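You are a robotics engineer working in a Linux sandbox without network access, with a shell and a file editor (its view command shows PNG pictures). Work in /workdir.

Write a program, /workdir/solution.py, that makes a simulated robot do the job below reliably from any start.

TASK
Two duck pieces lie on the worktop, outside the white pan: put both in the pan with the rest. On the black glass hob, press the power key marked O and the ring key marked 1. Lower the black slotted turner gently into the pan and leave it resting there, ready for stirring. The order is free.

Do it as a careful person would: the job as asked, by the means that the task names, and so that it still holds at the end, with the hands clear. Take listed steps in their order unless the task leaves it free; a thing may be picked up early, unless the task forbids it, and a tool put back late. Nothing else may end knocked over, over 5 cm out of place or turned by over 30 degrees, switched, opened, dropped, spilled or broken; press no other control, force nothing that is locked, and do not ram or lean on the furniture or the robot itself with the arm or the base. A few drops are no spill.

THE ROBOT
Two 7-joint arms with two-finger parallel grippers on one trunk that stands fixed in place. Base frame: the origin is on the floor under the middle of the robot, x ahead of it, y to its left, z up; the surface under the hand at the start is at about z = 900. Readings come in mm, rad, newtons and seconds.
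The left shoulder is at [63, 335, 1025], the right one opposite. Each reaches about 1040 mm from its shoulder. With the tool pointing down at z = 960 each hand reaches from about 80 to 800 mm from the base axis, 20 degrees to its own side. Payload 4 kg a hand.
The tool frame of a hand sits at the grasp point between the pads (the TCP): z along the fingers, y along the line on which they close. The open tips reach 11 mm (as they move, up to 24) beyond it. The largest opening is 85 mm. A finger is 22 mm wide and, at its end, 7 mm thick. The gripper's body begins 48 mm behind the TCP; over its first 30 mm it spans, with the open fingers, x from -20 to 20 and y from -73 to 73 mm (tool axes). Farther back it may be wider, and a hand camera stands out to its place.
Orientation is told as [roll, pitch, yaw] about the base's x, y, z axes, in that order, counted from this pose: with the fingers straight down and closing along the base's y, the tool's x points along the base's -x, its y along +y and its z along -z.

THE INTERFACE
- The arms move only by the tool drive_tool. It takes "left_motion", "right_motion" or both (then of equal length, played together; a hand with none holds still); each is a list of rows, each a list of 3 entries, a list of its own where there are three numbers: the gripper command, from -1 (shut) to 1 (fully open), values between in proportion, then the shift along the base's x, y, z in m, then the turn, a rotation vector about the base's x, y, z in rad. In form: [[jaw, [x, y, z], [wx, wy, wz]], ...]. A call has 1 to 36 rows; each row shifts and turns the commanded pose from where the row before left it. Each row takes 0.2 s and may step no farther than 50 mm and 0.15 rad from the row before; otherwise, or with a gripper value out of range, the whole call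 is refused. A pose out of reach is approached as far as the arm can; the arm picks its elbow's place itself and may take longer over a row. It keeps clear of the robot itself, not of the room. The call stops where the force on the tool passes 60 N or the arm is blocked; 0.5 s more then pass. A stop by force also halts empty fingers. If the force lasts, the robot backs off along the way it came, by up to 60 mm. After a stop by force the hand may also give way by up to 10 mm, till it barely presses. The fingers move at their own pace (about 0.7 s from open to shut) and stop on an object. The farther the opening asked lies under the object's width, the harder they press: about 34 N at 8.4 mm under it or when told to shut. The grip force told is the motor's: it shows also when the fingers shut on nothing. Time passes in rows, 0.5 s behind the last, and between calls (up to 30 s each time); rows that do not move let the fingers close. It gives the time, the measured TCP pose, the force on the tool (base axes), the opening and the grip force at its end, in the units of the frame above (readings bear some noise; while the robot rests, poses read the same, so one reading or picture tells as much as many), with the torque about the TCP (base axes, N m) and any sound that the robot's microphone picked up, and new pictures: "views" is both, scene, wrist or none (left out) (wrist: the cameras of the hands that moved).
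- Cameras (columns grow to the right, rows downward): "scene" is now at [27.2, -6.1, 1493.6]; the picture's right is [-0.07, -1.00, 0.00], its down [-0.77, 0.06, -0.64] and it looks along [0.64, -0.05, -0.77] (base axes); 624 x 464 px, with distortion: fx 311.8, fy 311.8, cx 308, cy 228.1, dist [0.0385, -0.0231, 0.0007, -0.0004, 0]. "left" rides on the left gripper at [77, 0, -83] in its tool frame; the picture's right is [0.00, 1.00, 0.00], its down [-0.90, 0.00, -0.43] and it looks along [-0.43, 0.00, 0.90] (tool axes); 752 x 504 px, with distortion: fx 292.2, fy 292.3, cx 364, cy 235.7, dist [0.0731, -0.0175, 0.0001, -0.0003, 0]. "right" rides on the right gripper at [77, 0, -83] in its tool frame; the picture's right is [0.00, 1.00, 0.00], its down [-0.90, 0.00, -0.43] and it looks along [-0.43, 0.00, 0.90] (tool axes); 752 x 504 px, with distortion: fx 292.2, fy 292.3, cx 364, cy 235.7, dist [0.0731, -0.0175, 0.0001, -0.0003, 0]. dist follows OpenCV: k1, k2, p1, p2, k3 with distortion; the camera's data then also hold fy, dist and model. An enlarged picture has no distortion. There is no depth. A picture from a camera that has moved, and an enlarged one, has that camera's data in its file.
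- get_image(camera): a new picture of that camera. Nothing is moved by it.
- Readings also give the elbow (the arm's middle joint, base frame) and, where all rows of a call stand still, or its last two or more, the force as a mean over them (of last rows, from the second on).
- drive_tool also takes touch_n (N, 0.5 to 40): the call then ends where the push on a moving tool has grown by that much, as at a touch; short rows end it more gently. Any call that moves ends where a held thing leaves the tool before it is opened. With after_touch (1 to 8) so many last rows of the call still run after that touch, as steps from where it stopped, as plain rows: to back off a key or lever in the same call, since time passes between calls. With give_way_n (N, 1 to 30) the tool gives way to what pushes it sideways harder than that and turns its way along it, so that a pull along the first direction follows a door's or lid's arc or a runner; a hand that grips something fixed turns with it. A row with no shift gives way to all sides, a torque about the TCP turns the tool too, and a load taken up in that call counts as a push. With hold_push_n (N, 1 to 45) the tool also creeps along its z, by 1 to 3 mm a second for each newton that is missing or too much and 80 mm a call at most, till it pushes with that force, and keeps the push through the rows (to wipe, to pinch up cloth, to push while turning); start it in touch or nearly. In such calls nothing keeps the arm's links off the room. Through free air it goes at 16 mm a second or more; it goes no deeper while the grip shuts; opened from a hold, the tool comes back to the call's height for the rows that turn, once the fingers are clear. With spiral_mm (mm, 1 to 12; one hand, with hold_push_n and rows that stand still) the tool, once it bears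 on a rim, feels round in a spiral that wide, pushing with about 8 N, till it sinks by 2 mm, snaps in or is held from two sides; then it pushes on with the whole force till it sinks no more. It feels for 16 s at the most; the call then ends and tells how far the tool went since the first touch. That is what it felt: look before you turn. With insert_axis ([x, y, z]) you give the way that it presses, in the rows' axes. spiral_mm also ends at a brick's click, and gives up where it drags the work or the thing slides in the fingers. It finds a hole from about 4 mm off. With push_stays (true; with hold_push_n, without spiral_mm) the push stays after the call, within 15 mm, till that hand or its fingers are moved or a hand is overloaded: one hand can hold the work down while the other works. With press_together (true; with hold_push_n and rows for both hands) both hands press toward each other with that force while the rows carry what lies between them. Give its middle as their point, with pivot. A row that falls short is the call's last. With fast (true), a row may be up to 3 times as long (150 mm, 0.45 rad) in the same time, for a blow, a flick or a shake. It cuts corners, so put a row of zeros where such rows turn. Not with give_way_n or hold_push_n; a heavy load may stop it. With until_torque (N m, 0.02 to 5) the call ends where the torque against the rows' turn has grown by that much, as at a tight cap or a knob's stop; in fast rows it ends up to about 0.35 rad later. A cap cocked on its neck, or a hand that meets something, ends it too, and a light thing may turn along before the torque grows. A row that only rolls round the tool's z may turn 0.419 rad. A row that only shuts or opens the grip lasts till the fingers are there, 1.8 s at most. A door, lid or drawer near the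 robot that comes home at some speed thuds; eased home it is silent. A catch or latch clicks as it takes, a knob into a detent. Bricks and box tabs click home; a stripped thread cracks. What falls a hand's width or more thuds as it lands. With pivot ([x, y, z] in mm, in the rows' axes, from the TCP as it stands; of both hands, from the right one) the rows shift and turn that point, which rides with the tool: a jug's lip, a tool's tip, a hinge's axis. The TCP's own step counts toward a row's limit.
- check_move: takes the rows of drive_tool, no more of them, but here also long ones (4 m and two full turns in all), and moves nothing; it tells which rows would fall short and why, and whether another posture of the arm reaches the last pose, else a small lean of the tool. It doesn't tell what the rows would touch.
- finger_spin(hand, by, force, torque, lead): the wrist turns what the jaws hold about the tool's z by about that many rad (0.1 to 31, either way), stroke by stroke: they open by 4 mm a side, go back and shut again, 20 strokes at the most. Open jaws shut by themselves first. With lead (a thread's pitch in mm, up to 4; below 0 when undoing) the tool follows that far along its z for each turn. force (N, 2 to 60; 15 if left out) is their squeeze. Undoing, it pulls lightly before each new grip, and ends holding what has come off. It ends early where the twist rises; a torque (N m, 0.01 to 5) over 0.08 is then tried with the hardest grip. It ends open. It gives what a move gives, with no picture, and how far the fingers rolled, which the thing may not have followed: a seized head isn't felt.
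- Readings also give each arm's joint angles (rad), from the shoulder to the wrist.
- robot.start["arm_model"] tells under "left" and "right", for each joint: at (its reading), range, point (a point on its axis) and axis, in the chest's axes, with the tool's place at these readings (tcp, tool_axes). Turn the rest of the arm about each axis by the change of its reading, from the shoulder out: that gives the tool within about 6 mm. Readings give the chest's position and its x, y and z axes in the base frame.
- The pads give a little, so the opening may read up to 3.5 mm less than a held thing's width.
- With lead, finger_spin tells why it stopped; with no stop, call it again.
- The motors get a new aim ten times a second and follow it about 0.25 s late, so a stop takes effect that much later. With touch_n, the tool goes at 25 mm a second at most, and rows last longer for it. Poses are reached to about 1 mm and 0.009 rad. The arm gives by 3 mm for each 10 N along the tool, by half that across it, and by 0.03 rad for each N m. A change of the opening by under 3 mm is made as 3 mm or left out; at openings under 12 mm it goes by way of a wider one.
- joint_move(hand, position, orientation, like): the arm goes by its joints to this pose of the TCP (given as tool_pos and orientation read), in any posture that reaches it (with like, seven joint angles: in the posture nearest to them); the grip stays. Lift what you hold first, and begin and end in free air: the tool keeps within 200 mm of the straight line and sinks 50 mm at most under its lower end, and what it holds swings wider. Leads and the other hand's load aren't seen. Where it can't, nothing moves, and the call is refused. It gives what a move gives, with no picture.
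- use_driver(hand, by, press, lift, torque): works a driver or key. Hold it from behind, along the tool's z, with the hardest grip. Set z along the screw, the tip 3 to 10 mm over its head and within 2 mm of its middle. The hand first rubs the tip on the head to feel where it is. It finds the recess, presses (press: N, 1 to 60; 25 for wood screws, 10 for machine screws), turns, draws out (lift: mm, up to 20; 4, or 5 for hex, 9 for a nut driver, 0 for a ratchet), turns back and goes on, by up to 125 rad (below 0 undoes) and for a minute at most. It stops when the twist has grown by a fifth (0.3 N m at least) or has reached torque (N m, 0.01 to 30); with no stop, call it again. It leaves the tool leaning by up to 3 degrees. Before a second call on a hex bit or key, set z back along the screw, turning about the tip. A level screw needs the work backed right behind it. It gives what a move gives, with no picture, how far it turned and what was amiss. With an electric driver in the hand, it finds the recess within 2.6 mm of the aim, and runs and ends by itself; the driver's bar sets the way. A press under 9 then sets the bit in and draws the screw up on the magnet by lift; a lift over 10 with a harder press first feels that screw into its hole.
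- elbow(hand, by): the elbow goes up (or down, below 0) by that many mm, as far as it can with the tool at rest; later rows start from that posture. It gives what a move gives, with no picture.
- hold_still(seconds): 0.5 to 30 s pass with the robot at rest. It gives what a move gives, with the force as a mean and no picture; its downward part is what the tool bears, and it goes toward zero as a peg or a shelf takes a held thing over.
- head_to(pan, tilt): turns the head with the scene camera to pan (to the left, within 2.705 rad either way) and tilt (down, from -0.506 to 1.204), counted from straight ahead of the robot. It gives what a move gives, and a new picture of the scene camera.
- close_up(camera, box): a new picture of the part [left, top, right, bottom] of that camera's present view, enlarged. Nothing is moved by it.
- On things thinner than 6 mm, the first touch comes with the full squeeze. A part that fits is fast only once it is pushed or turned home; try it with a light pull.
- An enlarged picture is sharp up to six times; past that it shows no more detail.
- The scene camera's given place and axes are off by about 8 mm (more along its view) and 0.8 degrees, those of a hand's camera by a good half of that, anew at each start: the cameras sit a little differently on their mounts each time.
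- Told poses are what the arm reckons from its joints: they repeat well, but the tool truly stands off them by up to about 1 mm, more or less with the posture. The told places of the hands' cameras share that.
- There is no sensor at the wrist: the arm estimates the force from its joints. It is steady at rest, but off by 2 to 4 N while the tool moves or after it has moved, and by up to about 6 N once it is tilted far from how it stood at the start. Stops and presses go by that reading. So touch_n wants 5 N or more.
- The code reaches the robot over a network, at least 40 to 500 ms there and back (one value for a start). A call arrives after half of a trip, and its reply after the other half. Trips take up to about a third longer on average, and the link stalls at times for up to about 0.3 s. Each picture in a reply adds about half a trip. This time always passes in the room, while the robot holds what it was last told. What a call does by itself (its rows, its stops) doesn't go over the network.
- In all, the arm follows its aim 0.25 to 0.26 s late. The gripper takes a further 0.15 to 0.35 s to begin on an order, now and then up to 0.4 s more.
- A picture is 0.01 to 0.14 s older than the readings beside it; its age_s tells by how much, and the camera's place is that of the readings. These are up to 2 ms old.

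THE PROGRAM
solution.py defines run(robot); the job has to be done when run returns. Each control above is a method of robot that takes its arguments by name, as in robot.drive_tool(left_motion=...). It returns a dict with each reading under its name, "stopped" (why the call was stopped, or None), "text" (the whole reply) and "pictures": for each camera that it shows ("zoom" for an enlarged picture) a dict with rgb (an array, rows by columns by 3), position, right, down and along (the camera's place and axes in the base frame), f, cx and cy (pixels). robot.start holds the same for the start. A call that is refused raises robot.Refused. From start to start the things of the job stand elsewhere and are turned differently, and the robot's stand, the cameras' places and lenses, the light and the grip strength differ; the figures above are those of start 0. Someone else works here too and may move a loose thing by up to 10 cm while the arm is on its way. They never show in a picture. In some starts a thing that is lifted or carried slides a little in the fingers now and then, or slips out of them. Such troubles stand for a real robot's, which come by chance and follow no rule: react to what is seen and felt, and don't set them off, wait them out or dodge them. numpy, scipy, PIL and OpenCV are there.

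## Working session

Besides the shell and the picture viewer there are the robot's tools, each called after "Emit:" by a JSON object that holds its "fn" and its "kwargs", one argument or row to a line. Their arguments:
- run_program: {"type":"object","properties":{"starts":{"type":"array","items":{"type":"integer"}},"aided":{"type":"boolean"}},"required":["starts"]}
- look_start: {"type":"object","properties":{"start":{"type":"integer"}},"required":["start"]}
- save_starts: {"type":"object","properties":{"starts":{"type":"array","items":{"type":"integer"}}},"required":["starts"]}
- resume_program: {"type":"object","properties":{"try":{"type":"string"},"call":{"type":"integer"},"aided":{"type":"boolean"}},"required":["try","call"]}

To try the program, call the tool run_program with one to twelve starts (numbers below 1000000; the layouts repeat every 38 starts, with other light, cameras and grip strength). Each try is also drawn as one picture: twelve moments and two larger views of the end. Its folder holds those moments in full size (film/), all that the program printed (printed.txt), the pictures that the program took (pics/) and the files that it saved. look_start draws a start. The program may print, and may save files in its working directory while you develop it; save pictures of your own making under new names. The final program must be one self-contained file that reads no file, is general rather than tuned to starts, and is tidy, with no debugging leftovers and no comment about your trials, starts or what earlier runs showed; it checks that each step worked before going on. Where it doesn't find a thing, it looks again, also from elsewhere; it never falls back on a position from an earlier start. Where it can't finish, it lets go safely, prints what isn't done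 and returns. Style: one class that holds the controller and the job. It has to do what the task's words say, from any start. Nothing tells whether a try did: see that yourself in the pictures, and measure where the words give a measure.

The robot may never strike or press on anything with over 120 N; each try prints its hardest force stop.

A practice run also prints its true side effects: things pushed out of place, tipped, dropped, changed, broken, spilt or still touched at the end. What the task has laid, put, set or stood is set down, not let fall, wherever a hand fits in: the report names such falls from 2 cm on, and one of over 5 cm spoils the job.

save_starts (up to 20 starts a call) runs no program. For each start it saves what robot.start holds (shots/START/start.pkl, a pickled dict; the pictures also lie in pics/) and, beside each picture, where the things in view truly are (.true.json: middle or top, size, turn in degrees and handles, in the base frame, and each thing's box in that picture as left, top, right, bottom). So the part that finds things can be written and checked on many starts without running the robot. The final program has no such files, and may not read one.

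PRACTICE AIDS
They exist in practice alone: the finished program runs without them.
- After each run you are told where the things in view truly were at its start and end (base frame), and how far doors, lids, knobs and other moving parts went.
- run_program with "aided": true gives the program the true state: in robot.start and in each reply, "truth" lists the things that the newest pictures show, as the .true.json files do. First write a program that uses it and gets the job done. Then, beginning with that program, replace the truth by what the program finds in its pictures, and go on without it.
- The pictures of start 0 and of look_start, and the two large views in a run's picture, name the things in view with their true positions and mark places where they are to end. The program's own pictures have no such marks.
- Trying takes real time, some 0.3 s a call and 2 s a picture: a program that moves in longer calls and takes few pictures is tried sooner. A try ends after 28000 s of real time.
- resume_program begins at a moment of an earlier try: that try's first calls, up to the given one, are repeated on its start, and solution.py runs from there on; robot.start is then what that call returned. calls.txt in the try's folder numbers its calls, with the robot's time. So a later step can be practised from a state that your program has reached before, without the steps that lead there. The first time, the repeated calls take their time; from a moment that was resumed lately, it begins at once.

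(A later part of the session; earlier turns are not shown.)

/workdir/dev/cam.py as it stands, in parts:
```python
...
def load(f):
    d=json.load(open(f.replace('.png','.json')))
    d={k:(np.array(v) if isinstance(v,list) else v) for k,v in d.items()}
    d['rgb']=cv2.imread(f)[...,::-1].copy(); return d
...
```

View /workdir/dev/v.png

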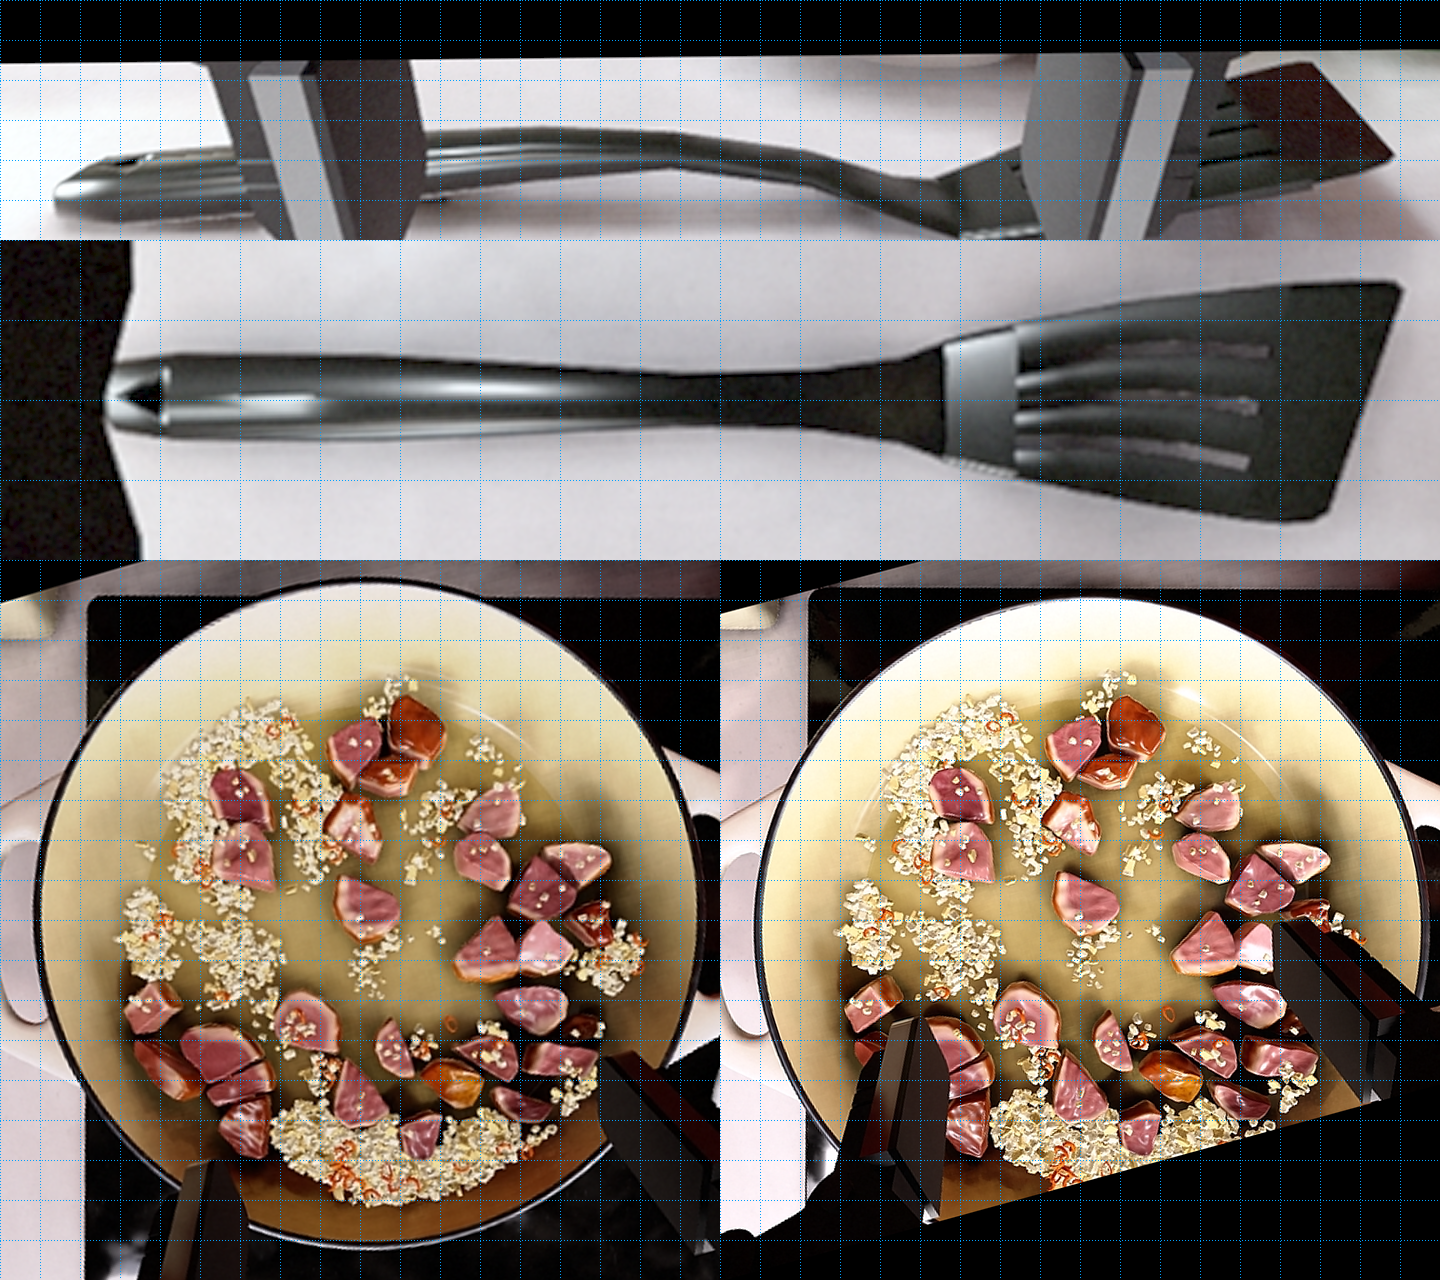

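```bash
cd /workdir && cat > dev/main.py <<'E'
"""Put two duck pieces in the pan, switch on ring 1 of the hob and rest the turner in the pan.

Lengths are in mm, angles in rad, places in the robot's base frame. A pose is a pair of a place
and a rotation matrix. The head camera finds things; a hand camera finds them again from close by
just before the hand acts.
"""
from itertools import product

import cv2
import numpy as np
from scipy import ndimage
from scipy.spatial.transform import Rotation

DEG = np.pi / 180
UP = np.array([0.0, 0.0, 1.0])

# The robot.
SIDE = {"left": 1, "right": -1}
FULL_OPENING = 85.0
WRIST_TO_TCP = 310.0
WRIST_RANGE = (275.0, 714.0)            # usable distances from the shoulder to the wrist
TIP_REACH = 23.5                        # of the nearly shut fingertips beyond the TCP
CAMERA_AHEAD = np.diag([1.0, -1.0, -1.0])   # fingers down, hand camera on the side of +x

# Heights in the kitchen.
WORKTOP = 900.0
GLASS = WORKTOP + 5
PAN_FLOOR = GLASS + 5
PAN_RIM = GLASS + 58
BOWL_RIM = WORKTOP + 100

# Shapes of the things.
PAN_RADIUS = 151.0
PAN_OVER_HANDLES = 188.0
BOWL_RADIUS = 105.0
DUCK_HEIGHT = 27.0
KEY_RADIUS = 9.3
KEYS = {"O": 130.0, "-": 85.0, "+": 45.0, "1": -20.0, "2": -75.0, "3": -130.0}   # along the row
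DIGIT_BESIDE_KEY = -21.0
TURNER_ALONG = np.array([-168, -150, -100, -70, -45, -10, 25, 45, 56, 75, 100, 130, 160])
TURNER_HALF_WIDTH = np.array([6, 10, 10.5, 9.5, 8, 6.5, 7, 11, 14.5, 19, 23, 28, 29])
TURNER_UNDERSIDE = np.array([2, 0, 2, 5, 9, 12, 7, 3, 1, 0, 7, 17, 27])
TURNER_OPENING = 40.0


class Trouble(Exception):
    """A step didn't go as planned; the job looks again and retries."""


class Cook:
    """The controller and the job."""

    def __init__(self, robot):
        self.robot = robot
        self.readings = dict(robot.start)
        self.opening = dict.fromkeys(SIDE, FULL_OPENING)
        self.holding = dict.fromkeys(SIDE, False)
        chest = np.array(robot.start["chest position"])
        self.shoulder = {hand: chest + robot.start["arm_model"][hand]["point"][1] for hand in SIDE}
        self.white = {name: self.white_of(shot) for name, shot in robot.start["pictures"].items()}
        self.main = self.helper = None
        self.pan = self.bowl = self.panel = None

    # ------------------------------------------------------------------ geometry

    @staticmethod
    def unit(heading):
        return np.array([np.cos(heading), np.sin(heading), 0.0])

    @staticmethod
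    def wrap(angle, near=0.0):
        return near + (angle - near + np.pi) % (2 * np.pi) - np.pi

    @staticmethod
    def attitude(heading, tilt=0.0, roll=0.0):
        """Fingers down, tipped by tilt toward heading; the hand camera is on that side."""
        return Rotation.from_euler("ZXY", [heading, roll, -tilt]).as_matrix() @ CAMERA_AHEAD

    def angles(self, rotation, near):
        heading, roll, pitch = Rotation.from_matrix(rotation @ CAMERA_AHEAD).as_euler("ZXY")
        return np.array([self.wrap(heading, near), -pitch, roll])

    def bearing(self, hand, place):
        x, y = place[:2] - self.shoulder[hand][:2]
        return np.arctan2(y, x)

    def reaches(self, hand, place, rotation):
        """Whether the elbow and the wrist joints have room to spare in this pose."""
        wrist = place - WRIST_TO_TCP * rotation[:, 2]
        distance = np.linalg.norm(wrist - self.shoulder[hand])
        bearing = self.bearing(hand, wrist)
        twist = self.angles(rotation, bearing)[0] - bearing
        return WRIST_RANGE[0] < distance < WRIST_RANGE[1] and abs(twist) < 140 * DEG and wrist[0] > 170

    def clearance(self, place, rotation, opening):
        """The gap that the gripper leaves to the pan and to the mixing bowl."""
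        half = opening / 2
        sections = [(11, half + 7, 20), (13, half + 16, -10), (14, half + 32, -28),
                    (16, half / 2 + 50, -52), (18, half / 4 + 63, -73), (37, 37, -110)]
        hull = [(a * x, b * y, z) for x, y, z in sections for a in (-1, 0, 1) for b in (-1, 1)]
        hull += list(product((55, 100), (-22, 22), (-62,)))
        points = place + np.array(hull) @ rotation.T
        gap = np.inf
        for centre, radius, top in ((self.pan, PAN_OVER_HANDLES, PAN_RIM), (self.bowl, BOWL_RADIUS, BOWL_RIM)):
            if centre is not None:
                beside = np.linalg.norm(points[:, :2] - centre[:2], axis=1) - radius
                gap = min(gap, np.maximum(beside, points[:, 2] - top).min())
        return gap

    # ------------------------------------------------------------------ motion

    def pose(self, hand):
        turn = Rotation.from_euler("xyz", self.readings[hand + "_orientation"]).as_matrix()
        return np.array(self.readings[hand + "_tool_pos"]), turn @ np.diag([-1.0, 1.0, -1.0])

    def note(self, reply):
        self.readings.update(reply)
        return reply

    def row(self, hand, shift=(0, 0, 0), turn=(0, 0, 0)):
        jaw = 2 * self.opening[hand] / FULL_OPENING - 1
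        return [float(jaw), [float(v) / 1000 for v in shift], [float(v) for v in turn]]

    def drive(self, hand, rows, **options):
        """Play the rows and tell why they were stopped, if they were."""
        stopped = self.note(self.robot.drive_tool(**{hand + "_motion": rows}, **options))["stopped"]
        if self.holding[hand] and (self.readings[hand + "_grip_width"] < 4 or "left the" in (stopped or "")):
            self.holding[hand] = False
            raise Trouble("it slipped out of the fingers")
        return stopped

    def move(self, hand, place, rotation=None, step=40.0):
        """Go straight to a pose, easing in and out, the wrist turning the way that it has room."""
        for _ in range(3):
            here, now = self.pose(hand)
            rotation = now if rotation is None else rotation
            joints = self.readings[hand + "_joint angles"]
            first = self.angles(now, -SIDE[hand] * (joints[0] + joints[2] + joints[6]))
            last = self.angles(rotation, self.bearing(hand, place - WRIST_TO_TCP * rotation[:, 2]))
            length = max(np.linalg.norm(place - here) / step, np.linalg.norm(last - first) / 0.125)
            count = int(np.ceil(length)) + 2
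            pace = np.minimum(np.minimum(np.arange(1, count + 1), np.arange(count, 0, -1)), 2)
            shares = np.r_[0, np.cumsum(pace)] / pace.sum()
            turns = [self.attitude(*(first + share * (last - first))) for share in shares]
            rows = [self.row(hand, (place - here) * (shares[i + 1] - shares[i]),
                             Rotation.from_matrix(turns[i + 1] @ turns[i].T).as_rotvec())
                    for i in range(count)]
            stopped = self.drive(hand, rows[:36])
            here, now = self.pose(hand)
            if np.linalg.norm(place - here) < 4 and Rotation.from_matrix(rotation @ now.T).magnitude() < 0.04:
                return
            if stopped and "force" in stopped:
                break
        raise Trouble(f"the {hand} hand didn't get where it should ({stopped})")

    def rise(self, hand, height):
        place = self.pose(hand)[0]
        if place[2] < height - 5:
            self.move(hand, np.r_[place[:2], height], step=25)

    def lower(self, hand, height, force=6.0):
        """Sink slowly to a height or to a touch, and tell whether it touched."""
        drop = self.pose(hand)[0][2] - height
        count = int(np.clip(np.ceil(drop / 4), 1, 36))
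        return bool(self.drive(hand, [self.row(hand, -UP * drop / count)] * count, touch_n=force))

    def set_opening(self, hand, opening):
        self.opening[hand] = opening
        self.drive(hand, [self.row(hand)])

    def grasp(self, hand, widths):
        """Shut the fingers and check that what they hold has a width in this range."""
        self.set_opening(hand, 0.0)
        width = self.readings[hand + "_grip_width"]
        if not widths[0] < width < widths[1]:
            raise Trouble(f"the fingers shut at {width:.0f} mm")
        self.holding[hand] = True
        return width

    def release(self, hand, margin):
        self.holding[hand] = False
        self.set_opening(hand, min(self.readings[hand + "_grip_width"] + margin, FULL_OPENING))

    def park(self, hand):
        """Take the open hand up and to its own side, out of the head camera's view."""
        place = np.array([400.0, SIDE[hand] * 560.0, 1160.0])
        here = self.pose(hand)[0]
        if np.linalg.norm(place - here) < 20:
            return
        self.rise(hand, 1010)
        self.opening[hand] = FULL_OPENING
        if here[2] < 1100:
            between = np.array([480.0, here[1], 1110.0])
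            self.move(hand, between, self.attitude(self.bearing(hand, between), 20 * DEG))
        self.move(hand, place, self.attitude(0.0))

    def let_go_safely(self):
        """Set down what a hand still holds, free the fingers and withdraw both hands."""
        for hand in SIDE:
            try:
                if self.holding[hand]:
                    self.lower(hand, WORKTOP + TIP_REACH + 2)
            except Trouble as trouble:
                print("While setting down:", trouble)
            try:
                if self.opening[hand] < FULL_OPENING:
                    self.release(hand, 18)
                self.park(hand)
            except Trouble as trouble:
                print("While withdrawing:", trouble)

    # ------------------------------------------------------------------ pictures

    @staticmethod
    def white_of(shot):
        """A camera's colour cast, from the bright worktop that fills much of its picture."""
        pixels = shot["rgb"].reshape(-1, 3).astype(np.float32)
        pixels = pixels[pixels.max(axis=1) < 252]
        level = pixels.min(axis=1)
        colour = np.median(pixels[level >= np.percentile(level, 65)], axis=0)
        return colour / colour.mean()

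    @staticmethod
    def project(shot, points):
        rays = points - shot["position"]
        depth = np.maximum(rays @ shot["along"], 1.0)
        x, y = rays @ shot["right"] / depth, rays @ shot["down"] / depth
        k1, k2 = shot.get("dist", (0, 0))[:2]
        square = np.minimum(x * x + y * y, 3.0)
        gain = shot["f"] * (1 + k1 * square + k2 * square ** 2)
        return gain * x + shot["cx"], gain * y + shot["cy"]

    def picture(self, camera, around=None, half=None):
        """A new picture; with around and half, enlarged to that patch of the worktop."""
        if around is None:
            shot = self.whole[camera] = self.note(self.robot.get_image(camera=camera))["pictures"][camera]
        else:
            corners = around + np.array(list(product((-1, 1), (-1, 1), (0,)))) * (*half, 0)
            columns, rows = self.project(self.whole[camera], corners)
            height, width = self.whole[camera]["rgb"].shape[:2]
            box = [max(columns.min(), 0), max(rows.min(), 0), min(columns.max(), width), min(rows.max(), height)]
            shot = self.note(self.robot.close_up(camera=camera, box=[int(v) for v in box]))["pictures"]["zoom"]
        shot = dict(shot, rgb=shot["rgb"] / self.white[camera])
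        if camera in SIDE:
            shot["gripper"] = (*self.pose(camera), self.readings[camera + "_grip_width"])
        return shot

    def top_view(self, shot, centre, half, cell):
        """The picture laid on the level plane through centre: colours, what is seen, places."""
        steps = [np.arange(-int(h / cell), int(h / cell) + 1) * cell for h in half]
        places = centre + np.stack(np.meshgrid(*steps, [0.0], indexing="ij"), axis=-1)[:, :, 0]
        columns, rows = self.project(shot, places)
        rgb = shot["rgb"].astype(np.float32)
        seen = (columns > 1) & (rows > 1) & (columns < rgb.shape[1] - 2) & (rows < rgb.shape[0] - 2)
        if "gripper" in shot:
            place, rotation, opening = shot["gripper"]
            eye, rays = (shot["position"] - place) @ rotation, (places - shot["position"]) @ rotation
            tips = TIP_REACH + 6 - 12.5 * (opening / FULL_OPENING) ** 2.5
            for x in (-14, 0, 16):
                hit = eye + rays * ((x - eye[0]) / np.minimum(rays[..., :1], -1e-6))
                aside, ahead = np.abs(hit[..., 1]), hit[..., 2]
                inner = opening / 2 - 6 - 0.8 * np.maximum(-22 - ahead, 0)
                outer = opening / 2 + 18 + 0.9 * (tips - ahead)
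                seen &= ~((ahead < tips) & (aside > inner) & (aside < outer)) & (ahead > -44)
        view = cv2.remap(rgb, columns.astype(np.float32), rows.astype(np.float32), cv2.INTER_LINEAR,
                         borderMode=cv2.BORDER_REPLICATE)
        return view, seen, places

    @staticmethod
    def disc(diameter, cell):
        size = 2 * max(int(diameter / cell / 2), 1) + 1
        return cv2.getStructuringElement(cv2.MORPH_ELLIPSE, (size, size))

    @staticmethod
    def redness(view):
        return (view[..., 0] - view[..., 1]) / (view[..., 0] + view[..., 1] + 25)

    def match(self, evidence, seen, places, shape, size, headings=(0.0,), scales=(1.0,)):
        """Where a shape fits best: (score, place, heading).

        shape(along, across) gives the cells where evidence should be 1 and those where it should
        be 0. The score is the difference of their means; unseen cells don't count.
        """
        cell = places[1, 0, 0] - places[0, 0, 0]
        steps = np.arange(-int(size / cell), int(size / cell) + 1) * cell
        x, y = np.meshgrid(steps, steps, indexing="ij")
        seen = seen.astype(np.float32)
        evidence = (evidence.astype(np.float32) - 0.5) * seen
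        best = (-np.inf, None, None)
        for heading, scale in product(headings, scales):
            cos, sin = np.cos(heading) / scale, np.sin(heading) / scale
            on, off = shape(x * cos + y * sin, y * cos - x * sin)
            kernel = (on / on.sum() - off / off.sum()).astype(np.float32)
            fit = cv2.filter2D(evidence, -1, kernel, borderType=cv2.BORDER_CONSTANT)
            share = cv2.filter2D(seen, -1, np.abs(kernel) / 2, borderType=cv2.BORDER_CONSTANT)
            fit /= np.sqrt(np.maximum(share, 0.4))
            peak = np.unravel_index(fit.argmax(), fit.shape)
            if fit[peak] > best[0]:
                best = (float(fit[peak]), places[peak], heading)
        return best

    # ------------------------------------------------------------------ finding things

    def find_pan(self, shot, near, half, cell):
        """The pan is bright inside its thin black rim."""
        view, seen, places = self.top_view(shot, np.r_[near[:2], PAN_RIM], half, cell)
        grey = view[..., :2].mean(axis=2)
        bright = grey / (cv2.dilate(grey, self.disc(20, cell)) + 20)

        def rim(along, across):
            out = np.hypot(along, across) - PAN_RADIUS
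            return (out > -7 - 2 * cell) & (out < -3 - cell / 2), np.abs(out) < 1 + cell / 2

        return self.match(bright, seen, places, rim, 165, scales=np.arange(0.97, 1.031, 0.01))

    def find_bowl(self, shot, near, half, cell):
        """The steel bowl shows as a circle of edges with plain worktop round it."""
        view, seen, places = self.top_view(shot, np.r_[near[:2], BOWL_RIM], half, cell)
        edges = ndimage.gaussian_gradient_magnitude(np.log(view[..., 1] + 20), 0.8)

        def rim(along, across):
            out = np.hypot(along, across) - BOWL_RADIUS
            return np.abs(out + 1) < 1.5 + cell / 2, (out > 3 + 2 * cell) & (out < 12 + 3 * cell)

        return self.match(np.minimum(edges / 0.1, 1), seen, places, rim, 135, scales=np.arange(0.96, 1.041, 0.02))

    def find_panel(self, shot, near, half, cell, headings):
        """The row of white rings on the black glass."""
        view, seen, places = self.top_view(shot, np.r_[near[:2], GLASS + 1], half, cell)
        grey = view.min(axis=2)
        ground = cv2.morphologyEx(grey, cv2.MORPH_OPEN, self.disc(26, cell))
        marks = np.clip((grey - ground) / (3 * ground + 70), 0, 1)

        def rings(along, across):
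            out = np.min([np.hypot(along, across - key) for key in KEYS.values()], axis=0) - KEY_RADIUS
            on = np.abs(out + 0.4 * cell - 0.5) < 0.4 + 0.6 * cell
            return on, (out > 1.5 + cell) & (out < 6 + 2 * cell) & (along > -9)

        return self.match(marks, seen, places, rings, 155, headings, scales=(0.98, 1.0, 1.02))

    def find_turner(self, shot, near, half, cell, headings):
        """The turner's outline, dark on a lighter ground."""
        view, seen, places = self.top_view(shot, near, half, cell)
        grey = view.max(axis=2) * seen
        ground = cv2.morphologyEx(grey, cv2.MORPH_CLOSE, self.disc(90, cell))
        dark = np.clip((0.75 - (grey + 12) / (ground + 12)) / 0.4, 0, 1)

        def outline(along, across):
            width = np.interp(along, TURNER_ALONG, TURNER_HALF_WIDTH)
            out = np.maximum(np.abs(across) - width, np.abs(along + 3) - 163)
            return (out < 0) / (width + 10), (out > cell / 2) & (out < 12 + cell)

        return self.match(dark, seen, places, outline, 185, headings)

    def find_ducks(self, shot, near, half, cell):
        """Outlines of the compact red lumps outside the pan and the bowl, the nearest first."""
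        view, seen, places = self.top_view(shot, np.r_[near[:2], WORKTOP + DUCK_HEIGHT / 2], half, cell)
        red = self.redness(cv2.GaussianBlur(view, (0, 0), 0.7))
        meat = ((red > 0.09) & seen).astype(np.uint8)
        meat = cv2.morphologyEx(meat, cv2.MORPH_CLOSE, self.disc(7, cell))
        meat = cv2.morphologyEx(meat, cv2.MORPH_OPEN, self.disc(7, cell))
        labels, count = ndimage.label(meat)
        ducks = []
        for label in range(1, count + 1):
            lump = labels == label
            if not 300 < lump.sum() * cell ** 2 < 3200 or np.percentile(red[lump], 75) < 0.14:
                continue
            points = places[lump]
            outline = cv2.convexHull(points[:, :2].astype(np.float32))
            narrow, wide = sorted(cv2.minAreaRect(outline)[1])
            centre = points.mean(axis=0)
            ray = centre - shot["position"]
            hidden = [np.linalg.norm((centre + ray * (top - centre[2]) / ray[2] - vessel)[:2]) < radius
                      for vessel, radius, top in ((self.pan, PAN_RADIUS, PAN_RIM), (self.bowl, BOWL_RADIUS + 8, BOWL_RIM))
                      if vessel is not None]
            if narrow > 14 and wide < 85 and not any(hidden):
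                ducks.append((centre, outline[:, 0]))
        return sorted(ducks, key=lambda duck: np.linalg.norm(duck[0][:2] - near[:2]))
E
cat > dev/off.py <<'E'
import sys,json,pickle,time,numpy as np,cv2
sys.path.insert(0,'dev')
from main import *
class R: pass
def truth(s):
    th={}
    for c in ['scene','left','right']:
        for t in json.load(open(f'shots/{s%38}/pics/000_{c}.true.json'))['things']:
            if t['name']=='duck piece':
                if t['foot_top_z'][0]<903: th['duck%d'%t['size'][0]]=t
            else: th[t['name']]=t
    k=np.array(th['hob power key']['centre'])
    return dict(pan=np.array(th['shallow casserole pan']['centre']),panel=k-[0,130,0],bowl=k+[91,390,0],turner=np.array(th['slotted turner']['centre']),yaw=th['slotted turner']['yaw'],ducks=[np.array(th[k]['centre']) for k in th if k.startswith('duck')])
def cook(s):
    r=R(); r.start=pickle.load(open(f'shots/{s}/start.pkl','rb')); return Cook(r)
def shot(c,cam):
    p=c.robot.start['pictures'][cam]; p=dict(p,rgb=p['rgb']/c.white[cam])
    if cam!='scene': p['gripper']=(*c.pose(cam),85.)
    return p
E
cat > dev/t.py <<'E'
from off import *
MID=np.array([620.,0,912])
f=lambda r,t:'%.2f %4.0f %4.0f'%(r[0],*(r[1]-t)[:2])
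for s in range(0,38):
    c=cook(s); T=truth(s); sc=shot(c,'scene'); t0=time.time()
    pan=c.find_pan(sc,MID+[100,0,0],(380,560),3); bowl=c.find_bowl(sc,MID,(380,620),3)
    pn=c.find_panel(sc,MID,(300,500),2,[0.])
    c.pan=T['pan']; c.bowl=T['bowl']
    d=c.find_ducks(sc,np.array([450.,0,0]),(250,480),2)
    print(s,'pan',f(pan,T['pan']),'| bowl',f(bowl,T['bowl']),'| panel',f(pn,T['panel']),'| ducks',[ (int(min(np.linalg.norm((x[0]-t)[:2]) for t in T['ducks']))) for x in d],'%.1f'%(time.time()-t0),np.round(c.white['scene'],2))
E
cd /workdir && PYTHONPATH=dev python3 dev/t.py
```

```text
Traceback (most recent call last):
  File "/workdir/dev/t.py", line 1, in <module>
    from off import *
  File "/workdir/dev/off.py", line 1, in <module>
    import sys,json,pickle,time,numpy as np,cv2
ModuleNotFoundError: No module named 'cv2'
```

```bash
cd /workdir && echo $PYTHONPATH && python3 dev/t.py
```

```text
0 pan 0.21   61  -31 | bowl 0.35  105 -515 | panel 0.51   28  -30 | ducks [29, 21, 311] 0.2 [1.04 0.98 0.99]
1 pan 0.37   11   -7 | bowl 0.35   75 -497 | panel 0.69    2  -10 | ducks [5, 6] 0.2 [1.03 0.99 0.99]
2 pan 0.37    7   12 | bowl 0.33   75 -487 | panel 0.65    4    8 | ducks [7, 7] 0.2 [1.02 0.99 0.98]
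3 pan 0.38    4  -10 | bowl 0.42   -4  -14 | panel 0.57    4  -12 | ducks [10, 10] 0.2 [1.04 0.99 0.96]
4 pan 0.39    4    8 | bowl 0.40   -1    7 | panel 0.59    4    6 | ducks [272, 7, 7] 0.2 [0.98 1.   1.02]
5 pan 0.26   20    5 | bowl 0.36   81 -485 | panel 0.37   12    6 | ducks [12, 11, 152, 162, 211] 0.2 [1.04 0.99 0.97]
6 pan 0.26    7   -4 | bowl 0.40   11   -5 | panel 0.59    2   -4 | ducks [2, 1] 0.2 [1.   0.99 1.01]
7 pan 0.40   19  -11 | bowl 0.39   26    3 | panel 0.67   10   -8 | ducks [8, 7, 349] 0.2 [1.06 0.99 0.95]
8 pan 0.46   13    8 | bowl 0.47    8    4 | panel 0.67   10    4 | ducks [6, 7, 338] 0.2 [1.01 0.99 0.99]
9 pan 0.34   16   -4 | bowl 0.44    2  -11 | panel 0.65   14   -8 | ducks [7, 12] 0.2 [1.06 0.98 0.95]
10 pan 0.19  -22    9 | bowl 0.35  -24  -22 | panel 0.49  -10    4 | ducks [243, 12, 19] 0.2 [1.05 0.98 0.97]
11 pan 0.40   -3   15 | bowl 0.38  -19    2 | panel 0.58    0    6 | ducks [7, 86, 7] 0.2 [1.06 1.   0.94]
12 pan 0.37   -2   10 | bowl 0.47    5   12 | panel 0.79   -2    8 | ducks [9, 7] 0.2 [1.08 0.99 0.93]
13 pan 0.36    1    5 | bowl 0.38  -10  -14 | panel 0.67    4   -2 | ducks [6, 6] 0.2 [0.95 1.   1.06]
14 pan 0.38   -2    3 | bowl 0.39   -4    8 | panel 0.61   -8    2 | ducks [12, 363, 14] 0.2 [1.01 0.99 1.  ]
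15 pan 0.29  -17   10 | bowl 0.36  -10   -3 | panel 0.65   -6   10 | ducks [6, 14] 0.2 [1.05 0.99 0.96]
16 pan 0.28   25    1 | bowl 0.49    8    6 | panel 0.50   16   -4 | ducks [8, 10] 0.2 [1.04 0.98 0.98]
17 pan 0.32    7   12 | bowl 0.37    5   17 | panel 0.70    6   10 | ducks [11, 9] 0.2 [1.07 0.99 0.93]
18 pan 0.33   -1   -7 | bowl 0.31   48 -950 | panel 0.61   -4   -6 | ducks [8, 10] 0.2 [1.02 0.99 1.  ]
19 pan 0.21  -14   21 | bowl 0.54  -16   -4 | panel 0.49   -4   14 | ducks [10, 15] 0.2 [1.06 0.97 0.96]
20 pan 0.35  -11  -15 | bowl 0.46  -10  -28 | panel 0.72   -6  -14 | ducks [13, 261, 375, 12, 336] 0.2 [1.06 1.   0.94]
21 pan 0.30   19    6 | bowl 0.30    2   23 | panel 0.67   10    4 | ducks [11, 8] 0.2 [1.03 0.99 0.97]
22 pan 0.31    7    7 | bowl 0.38    5    9 | panel 0.49    4    2 | ducks [4, 1] 0.2 [1.06 0.99 0.95]
23 pan 0.41   -9    0 | bowl 0.37  -13  -22 | panel 0.60   -4   -4 | ducks [12, 4, 161, 414, 510] 0.2 [1.03 1.   0.98]
24 pan 0.33   13   -3 | bowl 0.44    2   -1 | panel 0.68   12   -8 | ducks [8, 7] 0.2 [1.08 0.99 0.93]
25 pan 0.27   -3   -5 | bowl 0.41  -10   -3 | panel 0.63   -4  -10 | ducks [14, 10] 0.2 [1.03 0.98 1.  ]
26 pan 0.34   -8    6 | bowl 0.38   65 -490 | panel 0.65   -8    6 | ducks [8, 6, 548] 0.2 [1.07 0.98 0.95]
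27 pan 0.36   43   11 | bowl 0.47   29   16 | panel 0.62   30    8 | ducks [24, 288, 25] 0.2 [1.06 0.98 0.96]
28 pan 0.33    4   22 | bowl 0.35   77 -471 | panel 0.73    4   14 | ducks [11, 12] 0.2 [1.06 0.98 0.96]
29 pan 0.43   -8    5 | bowl 0.33   65 -488 | panel 0.64   -4    2 | ducks [0, 3] 0.2 [1.03 0.99 0.98]
30 pan 0.34   29    5 | bowl 0.50   12    7 | panel 0.60   20    0 | ducks [13, 15] 0.2 [1.04 1.   0.96]
31 pan 0.36   -8    3 | bowl 0.45   -7   -4 | panel 0.61   -4    4 | ducks [2, 3, 344] 0.2 [1.1  0.99 0.91]
32 pan 0.37   13    1 | bowl 0.37   17    6 | panel 0.60    8    2 | ducks [13, 7] 0.2 [1.04 1.   0.96]
33 pan 0.38    1    2 | bowl 0.38   -1   -8 | panel 0.67    4    2 | ducks [3, 6, 351] 0.2 [1.06 0.98 0.95]
34 pan 0.31    1    8 | bowl 0.38  -10    7 | panel 0.55    0    2 | ducks [8, 9] 0.2 [1.04 1.   0.96]
35 pan 0.29   13   -7 | bowl 0.38   -4   -5 | panel 0.63    8  -10 | ducks [11, 12] 0.2 [1.03 0.99 0.98]
36 pan 0.31   10  -32 | bowl 0.36    5  -27 | panel 0.63   -2  -30 | ducks [20, 26] 0.2 [1.02 1.   0.99]
37 pan 0.26    1   -3 | bowl 0.37   -1   -7 | panel 0.68    0   -4 | ducks [3, 3, 354, 411] 0.2 [1.05 0.99 0.97]
```

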